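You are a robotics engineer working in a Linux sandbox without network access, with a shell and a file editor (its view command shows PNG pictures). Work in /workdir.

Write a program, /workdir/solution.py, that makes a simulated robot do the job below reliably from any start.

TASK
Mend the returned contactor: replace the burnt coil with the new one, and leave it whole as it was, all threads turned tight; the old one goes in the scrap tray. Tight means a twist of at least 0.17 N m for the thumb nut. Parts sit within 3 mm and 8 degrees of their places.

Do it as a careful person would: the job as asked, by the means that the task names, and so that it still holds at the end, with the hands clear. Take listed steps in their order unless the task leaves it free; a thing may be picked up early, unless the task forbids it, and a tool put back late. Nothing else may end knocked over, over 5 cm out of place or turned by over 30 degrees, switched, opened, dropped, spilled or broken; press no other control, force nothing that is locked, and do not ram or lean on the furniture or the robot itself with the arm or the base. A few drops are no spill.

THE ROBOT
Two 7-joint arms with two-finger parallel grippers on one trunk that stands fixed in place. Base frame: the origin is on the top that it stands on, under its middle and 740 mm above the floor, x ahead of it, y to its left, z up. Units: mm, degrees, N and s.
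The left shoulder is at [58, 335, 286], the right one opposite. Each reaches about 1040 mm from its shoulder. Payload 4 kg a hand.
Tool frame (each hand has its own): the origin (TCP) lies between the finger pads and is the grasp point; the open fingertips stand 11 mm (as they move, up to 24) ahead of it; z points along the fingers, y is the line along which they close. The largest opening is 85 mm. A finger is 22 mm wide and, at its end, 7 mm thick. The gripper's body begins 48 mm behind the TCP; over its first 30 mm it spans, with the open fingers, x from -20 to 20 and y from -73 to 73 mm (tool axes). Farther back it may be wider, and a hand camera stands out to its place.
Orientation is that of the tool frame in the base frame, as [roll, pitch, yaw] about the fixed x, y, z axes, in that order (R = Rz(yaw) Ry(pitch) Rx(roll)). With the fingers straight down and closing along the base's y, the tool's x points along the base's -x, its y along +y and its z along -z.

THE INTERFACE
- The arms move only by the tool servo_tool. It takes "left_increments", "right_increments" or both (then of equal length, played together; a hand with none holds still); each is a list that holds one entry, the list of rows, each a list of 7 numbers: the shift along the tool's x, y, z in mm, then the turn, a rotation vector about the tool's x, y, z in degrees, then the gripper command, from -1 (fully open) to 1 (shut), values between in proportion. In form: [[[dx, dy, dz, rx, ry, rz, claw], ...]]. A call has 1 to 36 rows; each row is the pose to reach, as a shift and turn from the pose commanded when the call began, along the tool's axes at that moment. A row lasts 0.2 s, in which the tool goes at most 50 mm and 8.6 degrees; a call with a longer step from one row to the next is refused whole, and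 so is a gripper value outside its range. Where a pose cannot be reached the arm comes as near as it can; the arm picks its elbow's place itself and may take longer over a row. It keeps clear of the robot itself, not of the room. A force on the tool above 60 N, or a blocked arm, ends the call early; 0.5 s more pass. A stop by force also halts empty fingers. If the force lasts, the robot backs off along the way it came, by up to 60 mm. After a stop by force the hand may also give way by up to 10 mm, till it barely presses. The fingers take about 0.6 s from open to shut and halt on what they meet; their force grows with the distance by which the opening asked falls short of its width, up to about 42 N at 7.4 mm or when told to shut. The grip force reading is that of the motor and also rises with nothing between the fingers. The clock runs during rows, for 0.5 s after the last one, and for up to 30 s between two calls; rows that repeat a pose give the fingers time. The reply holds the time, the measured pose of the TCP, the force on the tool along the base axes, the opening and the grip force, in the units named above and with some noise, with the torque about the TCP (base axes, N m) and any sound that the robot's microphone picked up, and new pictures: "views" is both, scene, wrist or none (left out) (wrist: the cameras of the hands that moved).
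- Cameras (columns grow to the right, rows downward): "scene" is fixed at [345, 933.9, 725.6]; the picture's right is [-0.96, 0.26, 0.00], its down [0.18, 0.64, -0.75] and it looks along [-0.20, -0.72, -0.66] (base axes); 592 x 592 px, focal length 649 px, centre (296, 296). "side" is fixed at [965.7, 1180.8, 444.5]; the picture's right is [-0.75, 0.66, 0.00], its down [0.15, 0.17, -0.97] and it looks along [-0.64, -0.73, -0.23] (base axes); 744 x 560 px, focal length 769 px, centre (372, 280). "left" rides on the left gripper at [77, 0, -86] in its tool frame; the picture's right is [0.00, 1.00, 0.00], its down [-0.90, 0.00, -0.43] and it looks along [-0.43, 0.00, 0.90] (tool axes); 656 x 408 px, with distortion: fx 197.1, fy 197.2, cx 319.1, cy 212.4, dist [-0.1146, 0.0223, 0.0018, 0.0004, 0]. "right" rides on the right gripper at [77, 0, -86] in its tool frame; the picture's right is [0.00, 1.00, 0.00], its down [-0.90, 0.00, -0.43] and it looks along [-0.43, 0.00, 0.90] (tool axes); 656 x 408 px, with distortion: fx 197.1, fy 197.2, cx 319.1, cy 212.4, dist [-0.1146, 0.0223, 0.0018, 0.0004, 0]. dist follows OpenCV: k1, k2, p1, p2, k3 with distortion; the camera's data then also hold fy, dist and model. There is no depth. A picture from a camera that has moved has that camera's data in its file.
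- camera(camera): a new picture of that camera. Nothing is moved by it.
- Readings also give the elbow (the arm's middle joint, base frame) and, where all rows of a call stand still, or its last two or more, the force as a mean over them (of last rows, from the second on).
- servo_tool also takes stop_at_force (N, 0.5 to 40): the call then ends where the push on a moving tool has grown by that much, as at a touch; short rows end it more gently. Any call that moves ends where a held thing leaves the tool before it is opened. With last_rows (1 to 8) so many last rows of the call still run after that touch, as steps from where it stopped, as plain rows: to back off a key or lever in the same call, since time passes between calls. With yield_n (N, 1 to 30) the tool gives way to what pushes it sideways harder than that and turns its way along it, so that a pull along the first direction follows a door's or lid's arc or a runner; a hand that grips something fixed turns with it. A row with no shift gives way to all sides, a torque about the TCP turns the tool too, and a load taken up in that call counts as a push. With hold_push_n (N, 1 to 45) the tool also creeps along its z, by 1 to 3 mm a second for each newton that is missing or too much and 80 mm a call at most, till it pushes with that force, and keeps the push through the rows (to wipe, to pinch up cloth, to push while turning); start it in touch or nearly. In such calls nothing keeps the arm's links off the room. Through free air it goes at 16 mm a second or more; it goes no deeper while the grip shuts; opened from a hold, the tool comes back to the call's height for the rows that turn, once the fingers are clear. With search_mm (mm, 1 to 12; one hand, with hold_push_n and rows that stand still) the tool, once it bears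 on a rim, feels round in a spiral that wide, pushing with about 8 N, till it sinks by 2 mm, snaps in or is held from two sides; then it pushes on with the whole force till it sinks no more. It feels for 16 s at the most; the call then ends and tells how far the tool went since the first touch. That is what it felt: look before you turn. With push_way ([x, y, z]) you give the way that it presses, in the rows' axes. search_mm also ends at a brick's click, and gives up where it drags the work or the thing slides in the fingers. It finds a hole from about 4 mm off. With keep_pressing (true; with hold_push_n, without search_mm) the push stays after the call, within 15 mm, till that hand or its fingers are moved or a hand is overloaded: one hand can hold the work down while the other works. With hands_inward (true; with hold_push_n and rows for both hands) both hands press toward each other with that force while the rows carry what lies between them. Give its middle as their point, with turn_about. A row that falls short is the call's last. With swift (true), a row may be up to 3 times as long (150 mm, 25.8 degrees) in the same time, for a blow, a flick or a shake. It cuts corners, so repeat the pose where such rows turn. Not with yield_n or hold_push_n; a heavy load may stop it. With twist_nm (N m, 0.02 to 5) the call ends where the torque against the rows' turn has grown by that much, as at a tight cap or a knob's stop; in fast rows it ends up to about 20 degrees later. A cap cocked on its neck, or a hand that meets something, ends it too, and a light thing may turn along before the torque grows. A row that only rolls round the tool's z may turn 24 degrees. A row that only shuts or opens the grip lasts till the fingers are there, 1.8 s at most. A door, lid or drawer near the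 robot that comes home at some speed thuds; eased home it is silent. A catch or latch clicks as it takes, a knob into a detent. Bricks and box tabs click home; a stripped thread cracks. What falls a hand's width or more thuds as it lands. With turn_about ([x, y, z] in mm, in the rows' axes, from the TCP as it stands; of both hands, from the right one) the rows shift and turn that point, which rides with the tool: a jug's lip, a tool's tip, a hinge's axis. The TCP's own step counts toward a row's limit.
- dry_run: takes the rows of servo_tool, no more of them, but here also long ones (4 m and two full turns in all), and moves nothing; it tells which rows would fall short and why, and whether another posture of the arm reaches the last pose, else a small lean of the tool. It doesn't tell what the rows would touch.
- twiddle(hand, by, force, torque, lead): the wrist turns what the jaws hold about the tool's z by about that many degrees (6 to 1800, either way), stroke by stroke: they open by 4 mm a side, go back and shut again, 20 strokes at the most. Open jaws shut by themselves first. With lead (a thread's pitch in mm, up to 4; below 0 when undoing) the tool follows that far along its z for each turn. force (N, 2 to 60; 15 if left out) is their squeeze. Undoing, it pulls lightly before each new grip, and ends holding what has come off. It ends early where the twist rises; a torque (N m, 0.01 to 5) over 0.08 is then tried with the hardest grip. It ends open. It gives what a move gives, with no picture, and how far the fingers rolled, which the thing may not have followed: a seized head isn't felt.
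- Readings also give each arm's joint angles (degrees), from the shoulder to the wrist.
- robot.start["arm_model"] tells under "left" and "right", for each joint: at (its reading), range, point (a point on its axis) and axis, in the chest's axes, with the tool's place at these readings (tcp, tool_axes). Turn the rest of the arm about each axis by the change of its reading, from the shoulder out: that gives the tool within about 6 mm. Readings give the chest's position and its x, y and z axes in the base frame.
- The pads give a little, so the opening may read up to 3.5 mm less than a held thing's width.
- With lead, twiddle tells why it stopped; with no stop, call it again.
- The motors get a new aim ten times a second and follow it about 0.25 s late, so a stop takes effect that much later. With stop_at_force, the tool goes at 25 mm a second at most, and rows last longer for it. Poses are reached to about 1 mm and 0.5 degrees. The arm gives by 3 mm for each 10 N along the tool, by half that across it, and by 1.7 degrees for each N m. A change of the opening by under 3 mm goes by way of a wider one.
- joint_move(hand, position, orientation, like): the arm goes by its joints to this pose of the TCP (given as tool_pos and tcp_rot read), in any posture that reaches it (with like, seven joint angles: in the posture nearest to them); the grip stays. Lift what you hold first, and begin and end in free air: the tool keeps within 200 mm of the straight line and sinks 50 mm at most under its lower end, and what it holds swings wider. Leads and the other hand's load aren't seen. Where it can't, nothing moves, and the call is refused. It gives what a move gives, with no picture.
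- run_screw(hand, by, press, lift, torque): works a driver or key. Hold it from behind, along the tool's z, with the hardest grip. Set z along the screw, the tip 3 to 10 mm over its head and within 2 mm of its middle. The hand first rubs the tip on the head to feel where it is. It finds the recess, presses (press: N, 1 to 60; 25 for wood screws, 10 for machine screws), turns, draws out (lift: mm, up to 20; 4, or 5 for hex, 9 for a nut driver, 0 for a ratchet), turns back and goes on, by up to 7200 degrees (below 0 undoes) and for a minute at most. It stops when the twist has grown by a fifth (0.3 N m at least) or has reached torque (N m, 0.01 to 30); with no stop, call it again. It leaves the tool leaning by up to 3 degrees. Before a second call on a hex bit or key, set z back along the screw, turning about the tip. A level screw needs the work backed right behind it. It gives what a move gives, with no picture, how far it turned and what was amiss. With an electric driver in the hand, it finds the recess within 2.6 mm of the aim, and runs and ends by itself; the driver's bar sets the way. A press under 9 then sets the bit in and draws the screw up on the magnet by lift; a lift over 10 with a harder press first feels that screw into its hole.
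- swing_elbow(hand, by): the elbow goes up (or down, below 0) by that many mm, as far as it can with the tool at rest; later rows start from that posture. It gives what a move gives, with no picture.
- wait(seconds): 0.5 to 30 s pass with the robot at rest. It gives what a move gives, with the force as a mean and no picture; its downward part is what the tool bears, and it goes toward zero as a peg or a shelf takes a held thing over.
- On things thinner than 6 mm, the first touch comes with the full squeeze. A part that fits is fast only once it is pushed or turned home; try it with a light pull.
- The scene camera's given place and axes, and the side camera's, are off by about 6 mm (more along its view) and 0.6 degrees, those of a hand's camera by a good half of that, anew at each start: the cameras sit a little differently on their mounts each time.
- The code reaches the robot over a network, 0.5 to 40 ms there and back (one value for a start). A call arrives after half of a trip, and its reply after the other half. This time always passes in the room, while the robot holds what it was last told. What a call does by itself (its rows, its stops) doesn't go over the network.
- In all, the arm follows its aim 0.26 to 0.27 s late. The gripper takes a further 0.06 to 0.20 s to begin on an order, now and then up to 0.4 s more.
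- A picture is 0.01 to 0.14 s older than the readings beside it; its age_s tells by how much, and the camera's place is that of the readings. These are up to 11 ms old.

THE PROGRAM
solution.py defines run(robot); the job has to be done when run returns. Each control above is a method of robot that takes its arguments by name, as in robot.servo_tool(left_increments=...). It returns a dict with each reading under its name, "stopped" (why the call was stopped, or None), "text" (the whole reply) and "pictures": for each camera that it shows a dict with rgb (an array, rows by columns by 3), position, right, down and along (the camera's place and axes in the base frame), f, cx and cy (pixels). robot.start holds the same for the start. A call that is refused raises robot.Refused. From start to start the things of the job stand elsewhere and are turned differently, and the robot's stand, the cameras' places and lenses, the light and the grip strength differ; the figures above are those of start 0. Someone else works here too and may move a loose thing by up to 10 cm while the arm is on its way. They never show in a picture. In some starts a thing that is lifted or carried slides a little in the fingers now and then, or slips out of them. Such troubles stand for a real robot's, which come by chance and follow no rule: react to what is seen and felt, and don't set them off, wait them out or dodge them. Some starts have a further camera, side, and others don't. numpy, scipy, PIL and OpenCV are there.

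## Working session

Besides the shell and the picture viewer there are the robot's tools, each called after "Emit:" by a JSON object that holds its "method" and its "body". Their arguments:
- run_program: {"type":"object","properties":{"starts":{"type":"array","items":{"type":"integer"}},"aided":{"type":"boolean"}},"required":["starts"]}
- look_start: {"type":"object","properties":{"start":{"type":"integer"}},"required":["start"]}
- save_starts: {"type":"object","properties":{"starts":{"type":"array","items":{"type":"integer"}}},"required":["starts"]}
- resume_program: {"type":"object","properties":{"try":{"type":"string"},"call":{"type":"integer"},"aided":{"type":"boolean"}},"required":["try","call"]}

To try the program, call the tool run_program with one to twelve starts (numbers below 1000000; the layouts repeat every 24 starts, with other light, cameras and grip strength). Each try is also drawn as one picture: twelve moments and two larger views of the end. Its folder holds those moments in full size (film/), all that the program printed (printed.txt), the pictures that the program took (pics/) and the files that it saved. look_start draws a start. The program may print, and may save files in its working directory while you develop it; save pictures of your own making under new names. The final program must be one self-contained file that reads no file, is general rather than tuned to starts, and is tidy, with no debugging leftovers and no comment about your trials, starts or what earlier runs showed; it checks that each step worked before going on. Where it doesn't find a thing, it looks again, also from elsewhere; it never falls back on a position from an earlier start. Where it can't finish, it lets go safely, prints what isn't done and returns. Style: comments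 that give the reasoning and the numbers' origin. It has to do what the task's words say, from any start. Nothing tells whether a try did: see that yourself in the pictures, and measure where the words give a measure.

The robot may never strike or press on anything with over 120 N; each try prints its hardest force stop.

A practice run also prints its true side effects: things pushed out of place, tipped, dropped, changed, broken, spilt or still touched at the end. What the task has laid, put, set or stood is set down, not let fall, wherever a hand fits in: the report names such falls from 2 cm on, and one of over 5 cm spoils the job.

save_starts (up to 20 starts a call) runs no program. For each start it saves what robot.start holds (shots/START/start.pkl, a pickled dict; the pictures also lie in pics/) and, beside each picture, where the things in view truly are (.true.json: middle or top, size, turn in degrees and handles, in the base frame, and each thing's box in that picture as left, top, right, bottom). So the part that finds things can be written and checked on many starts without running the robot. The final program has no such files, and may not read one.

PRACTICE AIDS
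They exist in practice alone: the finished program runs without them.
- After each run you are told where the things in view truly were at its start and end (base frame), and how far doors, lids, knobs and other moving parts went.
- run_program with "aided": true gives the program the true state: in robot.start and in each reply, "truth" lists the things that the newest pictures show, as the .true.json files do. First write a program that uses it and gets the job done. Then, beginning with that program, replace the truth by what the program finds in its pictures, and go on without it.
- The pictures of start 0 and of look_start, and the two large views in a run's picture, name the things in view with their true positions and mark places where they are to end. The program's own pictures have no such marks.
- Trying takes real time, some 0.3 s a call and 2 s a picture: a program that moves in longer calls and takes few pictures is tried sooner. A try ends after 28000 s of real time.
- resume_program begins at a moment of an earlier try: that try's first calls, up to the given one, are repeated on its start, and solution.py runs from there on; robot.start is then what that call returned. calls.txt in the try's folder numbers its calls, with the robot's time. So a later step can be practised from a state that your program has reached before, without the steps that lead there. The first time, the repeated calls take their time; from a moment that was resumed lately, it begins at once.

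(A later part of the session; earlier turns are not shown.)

```bash
cd /workdir && cat src/f_job.py
```

```text
# ---------------------------------------------------------------------------
# Planning one pick and place.
# ---------------------------------------------------------------------------

# grasp: the tool's pose in the part's frame. goal: where the part goes. last: whether that ends its journey.
Grasp = namedtuple('Grasp', 'arm pose width opening cost')
Step = namedtuple('Step', 'grasp goal last')
Nudge = namedtuple('Nudge', 'arm tool shift on_top')
NUDGE = 45       # takes a part out of a corner
LIFT = 55        # a carried part clears small unknown things
MOVE = 200       # the cost of one more move; other costs are scaled to about a millimetre of risk each
SLIDE = 30       # so far a part can slide before it leaves the pads
LEANS = (0, -15, 15, -30, 30, -38, 38, -45, 45, -51, 51)


def width_across(shape, axis):
    return np.ptp(shape.hull @ axis)


def resting(part, R, place=(0, 0, 0)):
    """The pose with this rotation in which the part stands on that place."""
    hull = (part.shape.hull - part.shape.centre) @ R.T
    return frame(place - R @ part.shape.centre - hull[:, 2].min() * Z, R)


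def fitting_holds(part):
    """The grasps from above in which a part goes into and out of the housing, as in holds()."""
    # A slight lean, which still clears the studs, keeps the camera off a column beside the work.
    return [[(frame(part.grip, down(heading) @ rot(lean * Y)), width_across(part.shape, Y), 4.0 * lean)]
            for heading in range(0, 360, min(part.symmetry, 180)) for lean in (0, 7)]


@functools.lru_cache
def holds(part, up):
    """Lists of (grasp, width, cost) for a part with that side up. Each list is one way of
    holding the hand, with ever less of the part between the pads."""
    shape, pinches, up = part.shape, part.pinches, unit(up)
    groups = fitting_holds(part) if angle_between(up, Z) < 25 else []
    if shape is NUT:    # any diameter will do that is level
        axes = [unit(np.cross(up, Z))] if abs(up[2]) < 0.97 else [rot(turn * Z) @ X for turn in range(0, 180, 30)]
        pinches = [(axis, pinches[0][1]) for axis in axes] + pinches[1:]
    for (axis, point), side, lean in itertools.product(pinches, (1, -1), LEANS):
        if abs(up @ axis) > 0.7:
            continue
        width, y = width_across(shape, axis), side * axis
        z = rot(lean * y) @ unit(np.cross(y, np.cross(y, up)))
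        x = np.cross(y, z)
        # The pads are 37 mm long; near the bench only their lower corner can reach the part.
        surface = 100 - shape.cast(point - 100 * z, z[None])[0][0] if shape is HEAD else 0
        tips = [point + min(overlap, 30 - surface) * z + aside * x * np.sign(up @ x)
                for overlap, aside in ((11, 0), (6, 0), (3, 4), (2, 7))]
        R, cost = np.column_stack([x, y, z]), 30 + 0.3 * abs(lean)
        groups.append([(frame(tip - fingertip(width) * z, R), width, cost + 12 * k) for k, tip in enumerate(tips)])
    return groups


def releases(part, grasp):
    """The attitudes in which a part in this grasp can be let go on the bench, and their costs.

    Let go short of lying flat, it tips the rest of the way itself, which spares the hand some lean."""
    axis, corners, ups = grasp.pose[:3, 1], part.shape.hull - part.shape.balance, []
    for face in sorted(part.faces, key=lambda face: abs(face[2] @ axis)):
        up = unit(face[2] - (face[2] @ axis) * axis)
        if abs(face[2] @ axis) > 0.3 or any(angle_between(up, other) < 20 for other in ups):
            continue
        ups.append(up)
        # It falls back to this face for as long as tilting it raises its centre of mass.
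        tilts = {way: [rot(way * tilt * axis) @ up for tilt in range(0, 44, 4)] for way in (1, -1)}
        limits = {way: 4 * np.argmin(np.r_[np.diff((corners @ np.transpose(tilted)).min(0)) < 0, False])
                  for way, tilted in tilts.items()}
        way = max(tilts, key=lambda way: -tilts[way][1] @ grasp.pose[:3, 2])
        for tilt in (0, 12, 24):
            if tilt <= max(0, limits[way] - 10):
                yield swing(tilts[way][tilt // 4], Z), 3 * tilt + 3 * max(0, 24 - min(limits.values()))


class Planner:
    def __init__(self, cell):
        self.cell = cell
        self.bad_spots, self.nudged = [], []

    def spots(self, part):
        """Free places on the bench, and their costs: near the contactor, but with room round them."""
        cell = self.cell
        local = np.array(list(itertools.product(range(-680, 681, 20), range(-160, 381, 20), [0])), float)
        places, reach = apply(cell.bench, local) * (1, 1, 0), norm(part.shape.size[:2]) / 2
        things = cell.things_but(part) + cell.fixtures()
        low, high = (gaps(places[:, None] + height * Z, reach, things) for height in (5, 100))
        free = low > 22
        for spot, radius in self.bad_spots:
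            free &= norm(places[:, :2] - spot[:2]) > reach + radius
        # Unknown things and the bench's edge show as something other than bare bench.
        rings = places[:, None, None] + np.array([[rot(turn * Z) @ X * r for turn in range(0, 360, 20)]
                                                  for r in (reach / 2, reach + 15, 90, 130)])
        bare = cell.bare(rings)
        free &= bare[:, :2].mean((1, 2)) > 0.85
        cost = (0.5 * norm(local) + (1 - bare.mean(2)) @ (400, 400, 150, 100)
                + 2 * np.maximum(0, 55 - low) + 1.5 * np.maximum(0, 110 - high))
        cost += 2 * np.maximum(0, 205 - cell.from_edge(places))    # a dropped part may roll that far
        # The arms are cramped near their columns, and have to squeeze past the stand to get behind it.
        cost += 3 * np.maximum(0, 180 - np.min([norm(places[:, :2] - arm.shoulder[:2]) for arm in cell.arms], axis=0))
        cost += 2 * np.maximum(0, -places[:, 0] - 30)
        picked = []
        for i in np.flatnonzero(free)[np.argsort(cost[free])]:
            if not picked or norm(places[picked] - places[i]).min() > (35 if len(picked) < 30 else 70):
                picked.append(i)
        return places[picked], cost[picked]

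    def stops(self, part, grasp, spots, ahead):
        """Poses on the bench for a part in this grasp, and their costs. ahead() rates the attitude it is let go in."""
        places, costs = spots
        options = [(R, cost + ahead(R)) for R, cost in releases(part, grasp)
                   if angle_between(R @ grasp.pose[:3, 2], -Z) < MAX_TILT]
        options = [(resting(part, self.cell.jig.pose[:3, :3] @ rot(yaw * Z) @ R), cost)
                   for R, cost in options if np.isfinite(cost) for yaw in range(0, 360, 30)]
        poses = np.tile(np.reshape([pose for pose, _ in options], (-1, 1, 4, 4)), (1, len(places), 1, 1))
        poses[..., :3, 3] += places
        return poses.reshape(-1, 4, 4), np.add.outer([cost for _, cost in options], costs).ravel()

    def goals(self, part, grasp, where, spots):
        """The poses that would end the journey of a part in this grasp, and their costs."""
        cell = self.cell
        if where == 'aside':    # if it can be, upright, and so that the same move in reverse brings it back
            return self.stops(part, grasp, spots, lambda R: MOVE * sum(S[2, 2] <= 0.99 for S in (R, part.settled(R))))
        if where == 'seat':
            fits = (grasp.arm is cell.worker and grasp.pose[2, 2] < -0.98 and norm(grasp.pose[:3, 3] - part.grip) < 7
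                    and (abs(grasp.pose[1, 1]) > 0.9 or part.shape is NUT))
            poses = [cell.housing.pose @ part.seat @ frame(R=spin) for spin in part.spins if fits]
            return np.reshape(poses, (-1, 4, 4)), np.zeros(len(poses))
        # In the tray any side may be up.
        local = np.array(list(itertools.product((0, -16, 16, -32, 32), (0, -18, 18), [4])), float)
        return self.stops(part, grasp, (apply(cell.tray.pose, local), norm(local)), lambda R: 0)

    def obstacles(self, part, in_housing):
        """The fingers are known to fit round a part that is in its place."""
        return self.cell.things_but(part, *(self.cell.contactor() if in_housing else []))

    def grasps(self, part, pose, tried):
        """The ways to take the part where it lies, without those in tried, to which they are added."""
        cell, up = self.cell, tuple(pose[2, :3].round(3))
        fitted = part.fitted is not None and pose is part.pose
        groups = fitting_holds(part) if fitted else holds(part, up)
        group, grips, widths, costs = map(np.array, zip(*[(k, *option) for k, g in enumerate(groups) for option in g]))
        things, tools, found = self.obstacles(part, fitted), pose @ grips, {}
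        for arm in [cell.worker] if fitted else cell.arms:
            room = np.min([arm.posture(t)[3] for t in (tools, backed(tools, APPROACH), shifted(tools, 50 * Z))], axis=0)
            new, crowding = np.array([(arm, up, k) not in tried for k in group]), arm.crowding(tools)
            doubts = arm.doubts(backed(tools, APPROACH))
            new &= fitted | (doubts < 3)
            for width in set(widths[new & (room > 0)]):
                some = np.flatnonzero(new & (room > 0) & (widths == width))
                some = some[arm.lowest(tools[some], width) > 0.8]
                some = some[arm.clearance(tools[some], width, things) > 0.8] if len(some) else some
                for play in (22, 14, 8, 5):
                    if not len(some):
                        break
                    opening = min(85, width + play)
                    gap = arm.run_out(tools[some], opening, things)
                    free = (gap.min(0) > 1.5) & (gap[-1] > 6)
                    for i, least in zip(some[free], gap.min(0)[free]):
                        cost = (costs[i] + 2 * (22 - play) + 3 * max(0, 12 - least) + 3 * max(0, 12 - room[i])
                                + 2 * crowding[i] + 40 * (arm is not cell.worker) + MOVE * doubts[i])
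                        found.setdefault((arm, up, group[i]), []).append(Grasp(arm, grips[i], width, opening, cost))
                    some = some[~free]
        tried.update(found)
        return [min(options, key=lambda grasp: grasp.cost) for options in found.values()]

    def steps(self, part, pose, grasp, goals, costs, in_housing=False):
        """Those of the goals that the arm can take the part to from its pose, with their costs, the cheapest first."""
        if not len(goals):
            return
        arm, things, tools = grasp.arm, self.obstacles(part, in_housing), goals @ grasp.pose
        # Leaning fingers may meet the surface just before the part does; it then drops the rest.
        floor = (goals[:, 2, :3] @ part.shape.hull.T).min(1) + goals[:, 2, 3]
        drop = np.maximum(0, floor - arm.lowest(tools, grasp.width))
        tools[:, 2, 3] += drop
        ways = [shifted(tools, 100 * Z)] if in_housing else [shifted(tools, LIFT * Z), backed(tools, APPROACH)]
        _, _, roll, room = arm.posture(tools)
        room = np.min([room, *(arm.posture(way)[3] for way in ways)], axis=0)
        rolled, lean = np.abs(roll - arm.posture((pose @ grasp.pose)[None])[2]), angle_between(tools[:, :3, 2], -Z)
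        total = (costs + grasp.cost + 3 * np.maximum(0, 12 - room) + 8 * drop + 3 * arm.crowding(tools)
                 + rolled / 8 + lean / 2 + MOVE * arm.doubts(ways[0]))
        if in_housing and part.shape is NUT:    # from the side, the stud shows under the nut
            total += 30 * np.abs(tools[:, :3, 0] @ self.cell.housing.pose[:3, 0])
        order = np.argsort(total)
        order = order[(room[order] > 0) & (drop[order] < 3.5)]
        for start in range(0, len(order), 24):
            some = order[start:start + 24]
            gap = arm.run_out(tools[some], grasp.opening, things)
            for i in some[(gap[0] > 2.5) & (gap[1:].min(0) > 7)]:
                yield total[i], tools[i] @ inv(grasp.pose)

    def plan(self, part, where, held=None):
        """The first of the fewest moves that bring the part there, or None (a best-first search)."""
        spots, queue, tried, visited, counter = self.spots(part), [], set(), set(), itertools.count()

        def ahead(R):
            """The moves that are left at least, overrated so that the search heads for the goal."""
            return 3 * MOVE * (1 + (where == 'seat') * np.ceil((angle_between(part.settled(R)[2], Z) - 1) / 110))

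        def offer(steps, grasp, last, spent, first):
            for cost, goal in itertools.islice(steps, 1):
                heapq.heappush(queue, (spent + cost, next(counter), Step(grasp, goal, last), steps, spent, first))

        def expand(pose, grasps, spent, first):
            for grasp in grasps:
                goals = self.goals(part, grasp, where, spots)
                offer(self.steps(part, pose, grasp, *goals, where == 'seat'), grasp, True, spent, first)
            if not any(entry[2].last for entry in queue):
                for grasp in grasps:
                    stops = self.stops(part, grasp, spots, ahead)
                    offer(self.steps(part, pose, grasp, *stops), grasp, False, spent, first)

        expand(part.pose, [held] if held else self.grasps(part, part.pose, set()), 0, None)
        while queue and len(visited) < 2500 and next(counter) < 60000:
            _, _, step, steps, spent, first = heapq.heappop(queue)
            if step.last:
                return first or step
            offer(steps, step.grasp, False, spent, first)
            place = apply(part.fallen(step.goal), part.shape.centre) * (1, 1, 0)
            rest = resting(part, part.standard(part.settled(step.goal[:3, :3])), place)
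            key = (*np.rint(place / 10), *np.rint(4 * rest[:3, :3].ravel()))
            if key not in visited:
                visited.add(key)
                expand(rest, self.grasps(part, rest, tried), spent + MOVE, first or step)
        return None

    def ways_out(self, part):
        """The directions in which a part could be slid toward free bench, with their costs, the cheapest first."""
        things, load = self.cell.things_but(part) + self.cell.fixtures(), load_spheres(part.shape)
        ways = np.array([rot(turn * Z) @ X for turn in range(0, 360, 15)])
        body = apply(part.pose, load[:, :3]) + 2 * Z
        swept = np.array([gaps(body + share * NUDGE * ways[:, None], load[:, 3], things) for share in (0, 0.2, 0.5, 1)])
        places, costs = self.spots(part)
        costs = (norm(part.centre + NUDGE * ways[:, None] - places) + 0.15 * costs).min(1, initial=1000)
        costs += 8 * np.maximum(0, np.minimum(swept[0], 0) - swept[1:]).sum(0)
        return [(costs[i], ways[i]) for i in np.argsort(costs)]

    def nudge(self, part):
        """How the shut fingertips can move a part that no grasp fits, or None.

        They push it from behind if there is room for them, and else drag it by its top."""
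        cell, things, corners = self.cell, self.cell.things_but(part), apply(part.pose, part.shape.hull)
        leans = [0 * X] + [lean * rot(side * Z) @ X for lean in (18, 34, 48) for side in range(0, 360, 30)]
< truncated lines 247-450 >
... Z)

        # A part is tight on the stud only after turning; till then it rests on the thread's start.
        home, clear = THREAD * (part.shape is NUT), 132 - part.seat[2, 3]
        # From straight above, the held part hides much of the housing.
        views = [arm.look()] if arm.try_travel(tool_at(clear + 5) @ frame(-50 * X)) else []
        arm.travel(tool_at(clear))
        views.append(arm.look())
        if not self.check_hold(arm, views[-1]) or tilt_of(arm.hold @ self.grasp.pose) > 6:
            raise Mishap(f'the {part.name} has shifted in the fingers')
        cell.track_contactor(views)
        arm.slide(tool_at(clear), 5)
        rise = part.entry + 3
        try:
            if arm.slide(tool_at(rise), 5, force=5):
                raise Mishap(f'the {part.name} met something above its place')
            views.append(arm.look())
            self.check_hold(arm, views[-1])
            cell.track_contactor(views)
            arm.slide(tool_at(rise), 1)
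            for width in (1.5, 1.5, 2.5, 2.5, 0):
                arm.slide(tool_at(home - 3), 1.2, force=3)
                if part.pose[2, 3] - part.seat[2, 3] < home + 2:
                    break
                if not width:
                    raise Mishap(f'the {part.name} does not go in')
                self.feel_in(arm, width)
        except Mishap:
            if arm.held:
                arm.slide(shifted(arm.aim, (clear + part.seat[2, 3] - part.pose[2, 3]) * Z), 5)
            raise
        self.release(arm)
        part.fitted = shifted(part.seat @ turn, home * Z)
        cell.place_housing(cell.housing.pose)
        arm.slide(shifted(arm.aim, (165 - arm.aim[2, 3]) * Z), 12)
        self.check_seat(part, arm)

    @staticmethod
    def feel_in(arm, width):
        """Circles out and back under a push too light to drag the jig, which slides at 8 N."""
        radii = width * np.minimum(np.linspace(0.3, 1.1, 30), np.linspace(5, 0, 30))
        arm.send([[*(rot(50 * k * Z) @ X * r)[:2], 0, 0, 0, 0.5 * r * np.sin(0.6 * k), arm.opening]
                  for k, r in enumerate(radii)], hold_push_n=3)

    def check_seat(self, part, arm):
        cell, view = self.cell, arm.look()
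        cell.track_contactor([view])
        seat, others, scores = part.pose, cell.things_but(part), []
        # One picture fixes a pose only loosely, so it counts as askew only if that fits clearly better.
        for spread, reaches in (((0.7, 0.7, 0.7, 0.7, 0.7, 2), (3, 2, 2)), ((2, 2, 2, 3, 3, 3), (6, 4, 3, 2, 2))):
            part.pose = seat
            fit(part, [view], others, spread, reaches)
            scores.append(cell.quality(part, [view], others))
        off, part.pose = inv(seat) @ part.pose, seat
        if max(scores) < SEEN or scores[1] > scores[0] + 0.08 and (norm(off[:3, 3]) > 3 or tilt_of(off) > 6):
            part.sure = False
            cell.locate(part)
            off = inv(seat) @ part.pose
            askew = min(abs(wrap(bearing(off[:3, 0]) - turn)) for turn in range(0, 360, part.symmetry))
            if part.fitted is None or norm(off[:3, 3]) > 2.5 or part.shape is not NUT and askew > 6:
                raise Mishap(f'the {part.name} does not sit right')
            part.pose, part.fitted = seat, inv(cell.housing.pose) @ seat

    def nudge(self, part):
        """Slides a part out of a tight spot, with less force than would drag the jig."""
        nudge = self.planner.nudge(part)
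        if not nudge:
            return
        arm, tool, shift, on_top = nudge
        arm.set_fingers(0)
        arm.travel(backed(tool, APPROACH))
        self.measure(part, arm)
        part.sure = False
        if not on_top:
            if not arm.slide(tool, 4, force=4):
                arm.slide(shifted(tool, shift), 3, force=5)
        elif arm.slide(shifted(tool, 4 * Z), 4, force=3) or arm.slide(shifted(tool, -8 * Z), 1, force=3):
            arm.slide(shifted(arm.aim, shift), 3, hold_push_n=4, push_way=(-arm.aim[2, :3]).tolist())
        arm.slide(shifted(backed(arm.aim, 12), -2 * unit(shift)), 4)

    def make_room(self, part):
        """Carries off one of the loose parts beside a part. Says whether there was one to take."""
        self.planner.bad_spots.append((part.centre, BESIDE))
        for other in self.cell.neighbours(part)[1:]:
            step = other is not self.cell.burnt_coil and self.planner.plan(other, 'aside')
            if step:
                self.pick(other, step.grasp)
                self.set_down(other, step, False)
                return True
        return False

    def next_step(self, part, where, holder=None):
        held = self.grasp._replace(pose=inv(holder.hold)) if holder else None
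        step = self.planner.plan(part, where, held)
        if not step:
            if not holder and part.fitted is None:
                self.cornered[part] += 1
                if self.cornered[part] < 3 or not self.make_room(part):
                    self.nudge(part)
            # What was barred may have come free, and the part may not lie as was thought.
            self.planner.bad_spots.clear()
            for arm in self.cell.arms:
                arm.barred.clear()
            part.sure = bool(holder)
            raise Mishap(f'there is no way to move the {part.name}')
        return step

    def move(self, part, where):
        """Takes a part 'aside', into the 'tray' or to its 'seat', by as many steps as that needs."""
        cell = self.cell
        for _ in range(8):
            arm = next((arm for arm in cell.arms if arm.held), None)
            if where == 'tray' and not cell.tray.sure:
                self.find(cell.tray)
            if not arm and not part.sure:
                cell.locate(part)
            for other in cell.neighbours(part)[1:]:
                if not arm and not other.sure:
                    cell.locate(other)
            if where == 'aside' and not arm and cell.out_of_the_way(part):
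                return
            if arm and (where == 'seat' or arm.held is not part):    # what would not go in is gripped anew
                self.set_down(arm.held, self.next_step(arm.held, 'aside', arm), False)
                continue
            step = self.next_step(part, where, arm)
            if not arm:
                self.pick(part, step.grasp)
            if step.last and where == 'seat':
                return self.insert(part, step)
            self.set_down(part, step, step.last and where == 'tray')
            if step.last and where == 'tray':
                if not part.sure:
                    cell.locate(part)
                if (np.abs(apply(inv(cell.tray.pose), part.centre)) < (68, 53, 32)).all():
                    return
        raise Mishap(f'the {part.name} could not be brought to its place')

    def find(self, item):
        cell = self.cell
        if item.pose is None or not cell.examine(item, item.centre, cell.things_but(item)):
            item.pose = None
            cell.search(item)

    # -- the thumb nuts -------------------------------------------------------------

    def nut_grasp(self, nut):
        """The grasp in the middle of the longest stroke that the arm has room for, and that stroke."""
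        arm, width = self.cell.worker, width_across(NUT, Y)
        grasps = np.array([frame(nut.grip, down(heading)) for heading in range(0, 360, 6)])
        tools = nut.pose @ grasps
        _, _, roll, room = arm.posture(tools)
        gap = arm.clearance(tools, width + 10, self.planner.obstacles(nut, True))
        free = (room > 0) & (np.abs(roll) < 155) & (gap > 2)
        run = max((list(run) for ok, run in itertools.groupby(np.argsort(roll), free.__getitem__) if ok),
                  key=len, default=[])
        if not run:
            raise Mishap('there is no room to turn a thumb nut')
        while len(run) > 37:    # 216 degrees, there and back, fit into one call
            run.pop(0 if abs(roll[run[0]]) > abs(roll[run[-1]]) else -1)
        # Only the robot itself makes a run short, and there the servo knows best how far it can go.
        return Grasp(arm, grasps[run[len(run) // 2]], width, width + 14, 0), max(72.0, 12.0 * ((len(run) - 1) // 2))

    def start_turning(self, nut, way):
        """Puts the open fingers round the nut, rolled back for a stroke. Returns the grasp and the stroke."""
        grasp, angle = self.nut_grasp(nut)
        self.close_in(nut, grasp)
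        back, ahead = (grasp.arm.room_to_roll(side * way * angle / 2) for side in (-1, 1))
        if way * (ahead - back) < 20:
            raise Mishap('there is no room to turn a thumb nut')
        grasp.arm.roll(back)
        return grasp._replace(pose=grasp.pose @ frame(R=rot(back * Z))), abs(ahead - back)

    def stroke(self, nut, arm, angle, stride=24, **options):
        """Grips the nut, turns it by the angle (clockwise above zero), lets go and turns back."""
        shut, wide = width_across(NUT, Y) - 6, width_across(NUT, Y) + 10
        turns = np.linspace(0, angle, int(np.ceil(abs(angle) / stride)) + 1)
        raised = nut.fitted[2, 3] - nut.seat[2, 3]
        sink = raised - np.clip(raised - turns / 360, 0, THREAD)
        rows = [[0, 0, z, 0, 0, turn, shut] for z, turn in zip(sink, turns)]
        rows.append(rows[-1])
        back = np.linspace(angle, 0, int(np.ceil(abs(angle) / 24)) + 1)
        rows += [[0, 0, sink[-1], 0, 0, turn, wide] for turn in back]
        stopped = arm.send(rows, **options)
        if not stopped:
            nut.fitted = shifted(nut.fitted, -sink[-1] * Z)
            nut.pose = self.cell.housing.pose @ nut.fitted
        return stopped

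    def unscrew(self, nut):
        cell = self.cell
        if not nut.sure:
            cell.locate(nut)
        if nut.fitted is None:
            return
        grasp, angle = self.start_turning(nut, -1)
        arm = grasp.arm
        left = 360 * (THREAD - (nut.fitted[2, 3] - nut.seat[2, 3]) + 0.5)
        for _ in range(8):
            while left > 1:
                if self.stroke(nut, arm, -min(angle, left)):
                    raise Mishap('the hand was stopped while undoing a thumb nut')
                left -= min(angle, left)
            # A light pull tells whether it is off its thread; a harder one would lift the housing.
            tool = arm.aim
            self.take(nut, grasp)
            if not arm.slide(shifted(tool, 5 * Z), 0.5, force=3):
                return self.lift(arm)
            arm.slide(tool, 1)
            self.release(arm)
            left = 360
        raise Stuck('a thumb nut does not come off')

    def tighten(self, nut):
        cell = self.cell
        if not nut.sure:
            cell.locate(nut)
        if nut.fitted is None:
            self.move(nut, 'seat')
        grasp, angle = self.start_turning(nut, 1)
        arm = grasp.arm
        rest = np.mean([cell.call('wait', seconds=0.5)[f'{arm.name}_ft_torque'][2] for _ in range(4)])
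        turned_by = firm = 0
        while turned_by < 360 * (THREAD + 4):
            # The stop acts 0.25 s late, so the last turn is taken slowly.
            fast = nut.fitted[2, 3] - nut.seat[2, 3] > 0.6 + angle / 360
            stroke = angle if fast else min(168, max(angle - 30, angle / 2))    # leaves room to draw it up
            start = arm.aim
            turned_by += stroke
            if not self.stroke(nut, arm, stroke, 24 if fast else 7, twist_nm=0.2 if fast else 0.12):
                continue
            firm += self.draw_up(arm, start, angle, rest, FIRM - firm)
            if firm == FIRM:
                break
            arm.set_fingers(grasp.opening)
            self.roll_to(arm, start)
        if firm < 2:
            raise Mishap('a thumb nut does not get tight')
        arm.set_fingers(grasp.opening)
        arm.slide(shifted(arm.aim, 40 * Z), 12)
        nut.fitted = frame(nut.seat[:3, 3], nut.fitted[:3, :3])
        try:
            self.check_seat(nut, arm)
        except Mishap:
            # Tight short of its seat, it has started askew, and must come off to go on anew.
            if nut.fitted is not None and nut.fitted[2, 3] - nut.seat[2, 3] > 2.5:
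                self.unscrew(nut)
            raise

    def draw_up(self, arm, start, angle, rest, wanted):
        """Turns on in small steps with the hardest grip. Returns how many of them took a twist of TIGHT.

        The pads slip round the nut at about twice that, so it cannot be overdone."""
        arm.set_fingers(0)
        left, firm = angle - (rotvec(start[:3, :3].T @ arm.aim[:3, :3])[2] + 30) % 360 + 30, 0
        for _ in range(int(min(left, 60) / 3)):
            if firm < wanted:
                arm.send([[0, 0, 0, 0, 0, 3, 0]])
                firm += int(arm.reading('ft_torque')[2] - rest > TIGHT)
        return firm

    @staticmethod
    def roll_to(arm, tool):
        """Turns back to the start of a stroke, the way it came."""
        turn = (rotvec(tool[:3, :3].T @ arm.aim[:3, :3])[2] + 30) % 360 - 30
        arm.send([[0, 0, 0, 0, 0, -t, arm.opening] for t in np.linspace(0, turn, 12)])
        arm.slide(tool, 1)

    # -- all of it --------------------------------------------------------------------

    def tasks(self):
        cell = self.cell
        tasks = [('find the contactor', cell.survey), ('find the new coil', self.find, cell.new_coil)]
        for nut in cell.nuts:
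            tasks += [('undo a thumb nut', self.unscrew, nut), ('lay the nut aside', self.move, nut, 'aside')]
        tasks += [('lift off the head', self.move, cell.head, 'aside'),
                  ('lift out the armature', self.move, cell.armature, 'aside'),
                  ('put the burnt coil in the scrap tray', self.move, cell.burnt_coil, 'tray')]
        for part in (cell.new_coil, cell.armature, cell.head):
            tasks.append((f'fit the {part.name}', self.move, part, 'seat'))
        return tasks + [('put on and tighten a thumb nut', self.tighten, nut) for nut in cell.nuts]

    def let_go(self):
        """Sets down whatever is still held, and raises the hands."""
        cell = self.cell
        for arm in cell.arms:
            with contextlib.suppress(Mishap, Stuck):
                if arm.held:
                    self.set_down(arm.held, self.next_step(arm.held, 'aside', arm), False)
            with contextlib.suppress(Mishap):
                if arm.held:
                    arm.slide(shifted(arm.aim, -arm.aim[2, 3] * Z), 3, force=3)
                    self.release(arm)
        self.withdraw()
        for arm in cell.arms:
            with contextlib.suppress(Mishap):
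                if arm.aim[2, 3] < 220:
                    arm.travel(shifted(arm.aim, (240 - arm.aim[2, 3]) * Z))


def run(robot):
    job = Job(robot)
    tasks = job.tasks()
    try:
        while tasks:
            job.persist(*tasks[0][1:])
            tasks.pop(0)
        print('The contactor is mended.')
    except (Stuck, robot.Refused) as reason:
        print(f'Stopped: {reason}. Not done: ' + '; '.join(task[0] for task in tasks) + '.')
    job.let_go()
```

```bash
cd /workdir && sed -n 245,452p src/f_job.py
```

```text
        cell, things, corners = self.cell, self.cell.things_but(part), apply(part.pose, part.shape.hull)
        leans = [0 * X] + [lean * rot(side * Z) @ X for lean in (18, 34, 48) for side in range(0, 360, 30)]
        hands = np.array([frame(R=rot(lean) @ down(heading)) for lean in leans for heading in range(0, 360, 30)])
        points, radii = cell.worker.spheres(hands, 0)
        lowest = (points[..., 2] - radii).argmin(1)
        hands[:, :3, 3] = radii[lowest, None] * Z - points[np.arange(len(hands)), lowest]    # their tips at the origin
        eye = part.centre + 100 * Z
        top = eye - min(100, part.shape.cast(apply(inv(part.pose), eye), -part.pose[2:3, :3])[0][0]) * Z
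        options = []
        for (cost, way), arm, on_top in itertools.product(self.ways_out(part)[:9], cell.arms, (False, True)):
            behind = 0 if on_top else ((part.centre - corners) @ way).max() + 15
            tools = shifted(hands, top if on_top else part.centre - behind * way - 3 * Z)
            shift = (NUDGE + 10 * (not on_top)) * way
            cost += 30 * on_top + 40 * (arm is not cell.worker)
            cost += 60 * sum(norm(place - part.centre) < 12 and way @ earlier > 0.8 and on_top == mode
                             for place, earlier, mode in self.nudged)
            if options and cost > min(option[0] for option in options):
                continue
            path = np.array([tools, backed(tools, APPROACH), shifted(tools, shift / 2), shifted(tools, shift)])
            gap = np.minimum(12, np.min([arm.posture(poses)[3] for poses in path], axis=0))
            for poses, obstacles in zip(path, [things + [part] * (not on_top)] * 2 + [things] * 2):
                if (gap > 1.5).any():
                    gap[gap > 1.5] = np.minimum(gap[gap > 1.5], arm.clearance(poses[gap > 1.5], 0, obstacles))
            risks = (3 * (12 - gap) + 0.3 * angle_between(tools[:, :3, 2], -Z) + 2 * arm.crowding(tools)
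                     + MOVE * arm.doubts(path[1]))
            options += [(cost + risks[i], Nudge(arm, tools[i], shift, on_top)) for i in np.flatnonzero(gap > 1.5)]
        if not options:
            return None
        nudge = min(options, key=lambda option: option[0])[1]
        self.nudged.append((part.centre, unit(nudge.shift), nudge.on_top))
        return nudge


# ---------------------------------------------------------------------------
# The job.
# ---------------------------------------------------------------------------

THREAD = 6.2     # turns between a tight nut and a free one; the pitch is 1 mm
TIGHT = 0.25     # N m: three times the reading's noise above the 0.17 asked
FIRM = 5         # a nut is turned on for so many small steps at that twist, as the twist eases when left alone


class Job:
    def __init__(self, robot):
        self.cell = Cell(robot)
        self.planner = Planner(self.cell)
        self.grasp = None
        self.cornered = Counter()    # how often there was no way to take a part

    def persist(self, action, *arguments, tries=20):
        """Repeats an action till it ends without a mishap."""
        for arm in self.cell.arms:
            arm.barred, arm.missed = [], []
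        blocked = 0
        for _ in range(tries):
            try:
                return action(*arguments)
            except (Mishap, self.cell.robot.Refused) as mishap:
                trouble = mishap
            print(f'Trying again: {trouble}.')
            self.withdraw()
            blocked += isinstance(trouble, NoWay)
            if blocked == 2:
                blocked = -1
                with contextlib.suppress(Mishap):
                    self.cell.untangle()
        raise Stuck(str(trouble))

    def withdraw(self):
        """Lets things come to rest, and takes empty hands straight back out of wherever they are."""
        self.cell.call('wait', seconds=1.5)
        for arm in self.cell.arms:
            with contextlib.suppress(Mishap):
                arm.aim = arm.pose
                if not arm.held and arm.opening < arm.reading('grip_width') - 1:
                    arm.set_fingers(arm.reading('grip_width') + 12)
                for _ in range(0 if arm.held else 4):
                    tools = np.array([arm.aim, backed(arm.aim, 30)])
                    now, then = arm.clearance(tools, arm.opening, self.cell.things_but())
                    if now > 25 or then < min(now, 8) - 3 or arm.aim[2, 3] > 200:
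                        break
                    arm.slide(tools[1], 10)

    # -- picking and placing ------------------------------------------------------

    def measure(self, part, arm):
        """Checks from the hand that a part is still where it was. Returns how far it was off."""
        view, before = arm.look(), part.centre
        if part.fitted is None:
            return self.cell.confirm(part, [view])
        self.cell.track_contactor([view])
        self.cell.confirm(part, [view])
        return norm(part.centre - before)

    def close_in(self, part, grasp):
        """Brings the open fingers round a part, looking before and after in case it has been moved."""
        arm = grasp.arm
        if abs(arm.opening - grasp.opening) > 1:
            arm.set_fingers(grasp.opening)
        above = max(APPROACH, 145 - part.pose[2, 3] - part.grip[2] if part.fitted is not None else 0)
        arm.travel(backed(part.pose @ grasp.pose, above))
        self.measure(part, arm)
        tool = part.pose @ grasp.pose
        arm.slide(backed(tool, above), 5)
        if arm.slide(tool, 5, force=5) and norm(arm.pose[:3, 3] - tool[:3, 3]) > 3:
            # A falling part may have knocked others about.
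            for doubtful in self.cell.neighbours(part):
                doubtful.sure = False
            if part.fitted is None:
                arm.barred.append(tool)
            raise Mishap(f'the fingers met something beside the {part.name}')
        if self.measure(part, arm) > 3:
            raise Mishap(f'the {part.name} has shifted')
        if norm((part.pose @ grasp.pose - arm.pose)[:3, 3]) > 1:
            arm.slide(part.pose @ grasp.pose, 1, force=5)

    def take(self, part, grasp):
        """Shuts the fingers on the part, which that centres between them."""
        arm = grasp.arm
        miss = (inv(arm.pose) @ part.pose @ grasp.pose)[:3, 3] * (1, 0, 1)
        # The pads give, so the opening may read up to 3.5 mm under the part's width.
        if not -6 < arm.set_fingers(grasp.width - SQUEEZE) - grasp.width < 2.5:
            arm.set_fingers(grasp.opening)
            part.sure = False
            raise Mishap(f'the fingers did not close on the {part.name}')
        arm.held, arm.hold, self.grasp = part, shifted(inv(grasp.pose), miss), grasp

    def pick(self, part, grasp):
        self.close_in(part, grasp)
        self.take(part, grasp)
        self.lift(grasp.arm)

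    def lift(self, arm):
        """Straight up: out of the housing and over its studs, or off the bench."""
        part, cell = arm.held, self.cell
        low = apply(part.pose, part.shape.hull)[:, 2].min()
        inside = HOUSING.distance(apply(inv(cell.housing.pose), part.centre * (1, 1, 0) + 15 * Z)) < 15
        clear = max(130, low + 10) if inside else low + LIFT
        goal = shifted(arm.aim, (clear - low) * Z)
        part.fitted = None
        if inside:
            arm.slide(shifted(arm.aim, min(part.entry + 3, clear - low) * Z), 3)
        arm.slide(goal, 10)
        # A part that has slid in the fingers hangs too low to be carried off.
        seen = self.check_hold(arm, arm.look())
        sag = clear - apply(part.pose, part.shape.hull)[:, 2].min() if seen else SLIDE
        if sag > 3:
            arm.slide(shifted(arm.aim, sag * Z), 5)

    def check_hold(self, arm, view):
        """Measures how the part sits in the fingers, as it may have slid. Says whether that could be seen."""
        part, tool, others = arm.held, arm.pose, self.cell.things_but()
        view = copy.copy(view)
        view.near = [thing for thing in view.near if thing.name != 'held']

        def refined(slide, turn, spread):
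            part.pose = shifted(turned(tool @ arm.hold, turn * tool[:3, 1], tool[:3, 3]), -slide * Z)
            fit(part, [view], others, spread)
            return self.cell.quality(part, [view], others) - abs(turn) / 600, part.pose

        results = [refined(slide, 0, PINCHED) for slide in (0, 5)]
        if max(score for score, _ in results) < part.enough + 0.05:
            results += [refined(slide, turn, SWUNG) for slide in range(0, SLIDE, 7) for turn in (0, -15, 15, -30, 30)]
        score, pose = max(results, key=lambda result: result[0])
        if score > 0.8 * SEEN:
            arm.hold = inv(tool) @ pose
        part.pose = tool @ arm.hold
        return score > 0.8 * SEEN

    def release(self, arm):
        part, arm.held = arm.held, None
        arm.set_fingers(self.grasp.opening)
        return part

    def set_down(self, part, step, in_tray):
        cell, arm = self.cell, step.grasp.arm
        goal, tray = step.goal, cell.tray.pose
        arm.travel(shifted(goal @ inv(arm.hold), LIFT * Z))
        view = arm.look()
        leeway = 6 if self.check_hold(arm, view) else SLIDE + 10
        if in_tray:
            cell.confirm(cell.tray, [view])
            goal = cell.tray.pose @ inv(tray) @ goal
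        tool = goal @ inv(arm.hold)
        arm.slide(shifted(tool, (arm.aim[2, 3] - tool[2, 3]) * Z), 5)
        touched = (arm.slide(shifted(tool, (leeway - 1) * Z), 5, force=4)
                   or arm.slide(shifted(tool, -leeway * Z), 1, force=3))
        if not touched or arm.pose[2, 3] - tool[2, 3] > leeway:
            arm.slide(shifted(arm.aim, 35 * Z), 10)
            self.planner.bad_spots.append((goal[:3, 3], 30))
            cell.tray.sure &= not in_tray
            raise Mishap(f'the place for the {part.name} is not clear')
        self.release(arm)
        place = apply(part.fallen(part.pose), part.shape.centre) * (1, 1, 0) + 4 * in_tray * Z
        part.pose = resting(part, part.settled(part.pose[:3, :3]), place)
        arm.slide(backed(arm.aim, APPROACH), 15)
        with contextlib.suppress(Mishap):
            cell.confirm(part, [arm.look()])

    def insert(self, part, step):
        """Lowers the held part into its place, feeling round if it catches."""
        cell, arm = self.cell, step.grasp.arm
        turn = frame(R=(inv(cell.housing.pose) @ step.goal)[:3, :3])

        def tool_at(rise):
            return shifted(cell.housing.pose @ part.seat @ turn @ inv(arm.hold), rise * Z)

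        # A part is tight on the stud only after turning; till then it rests on the thread's start.
```

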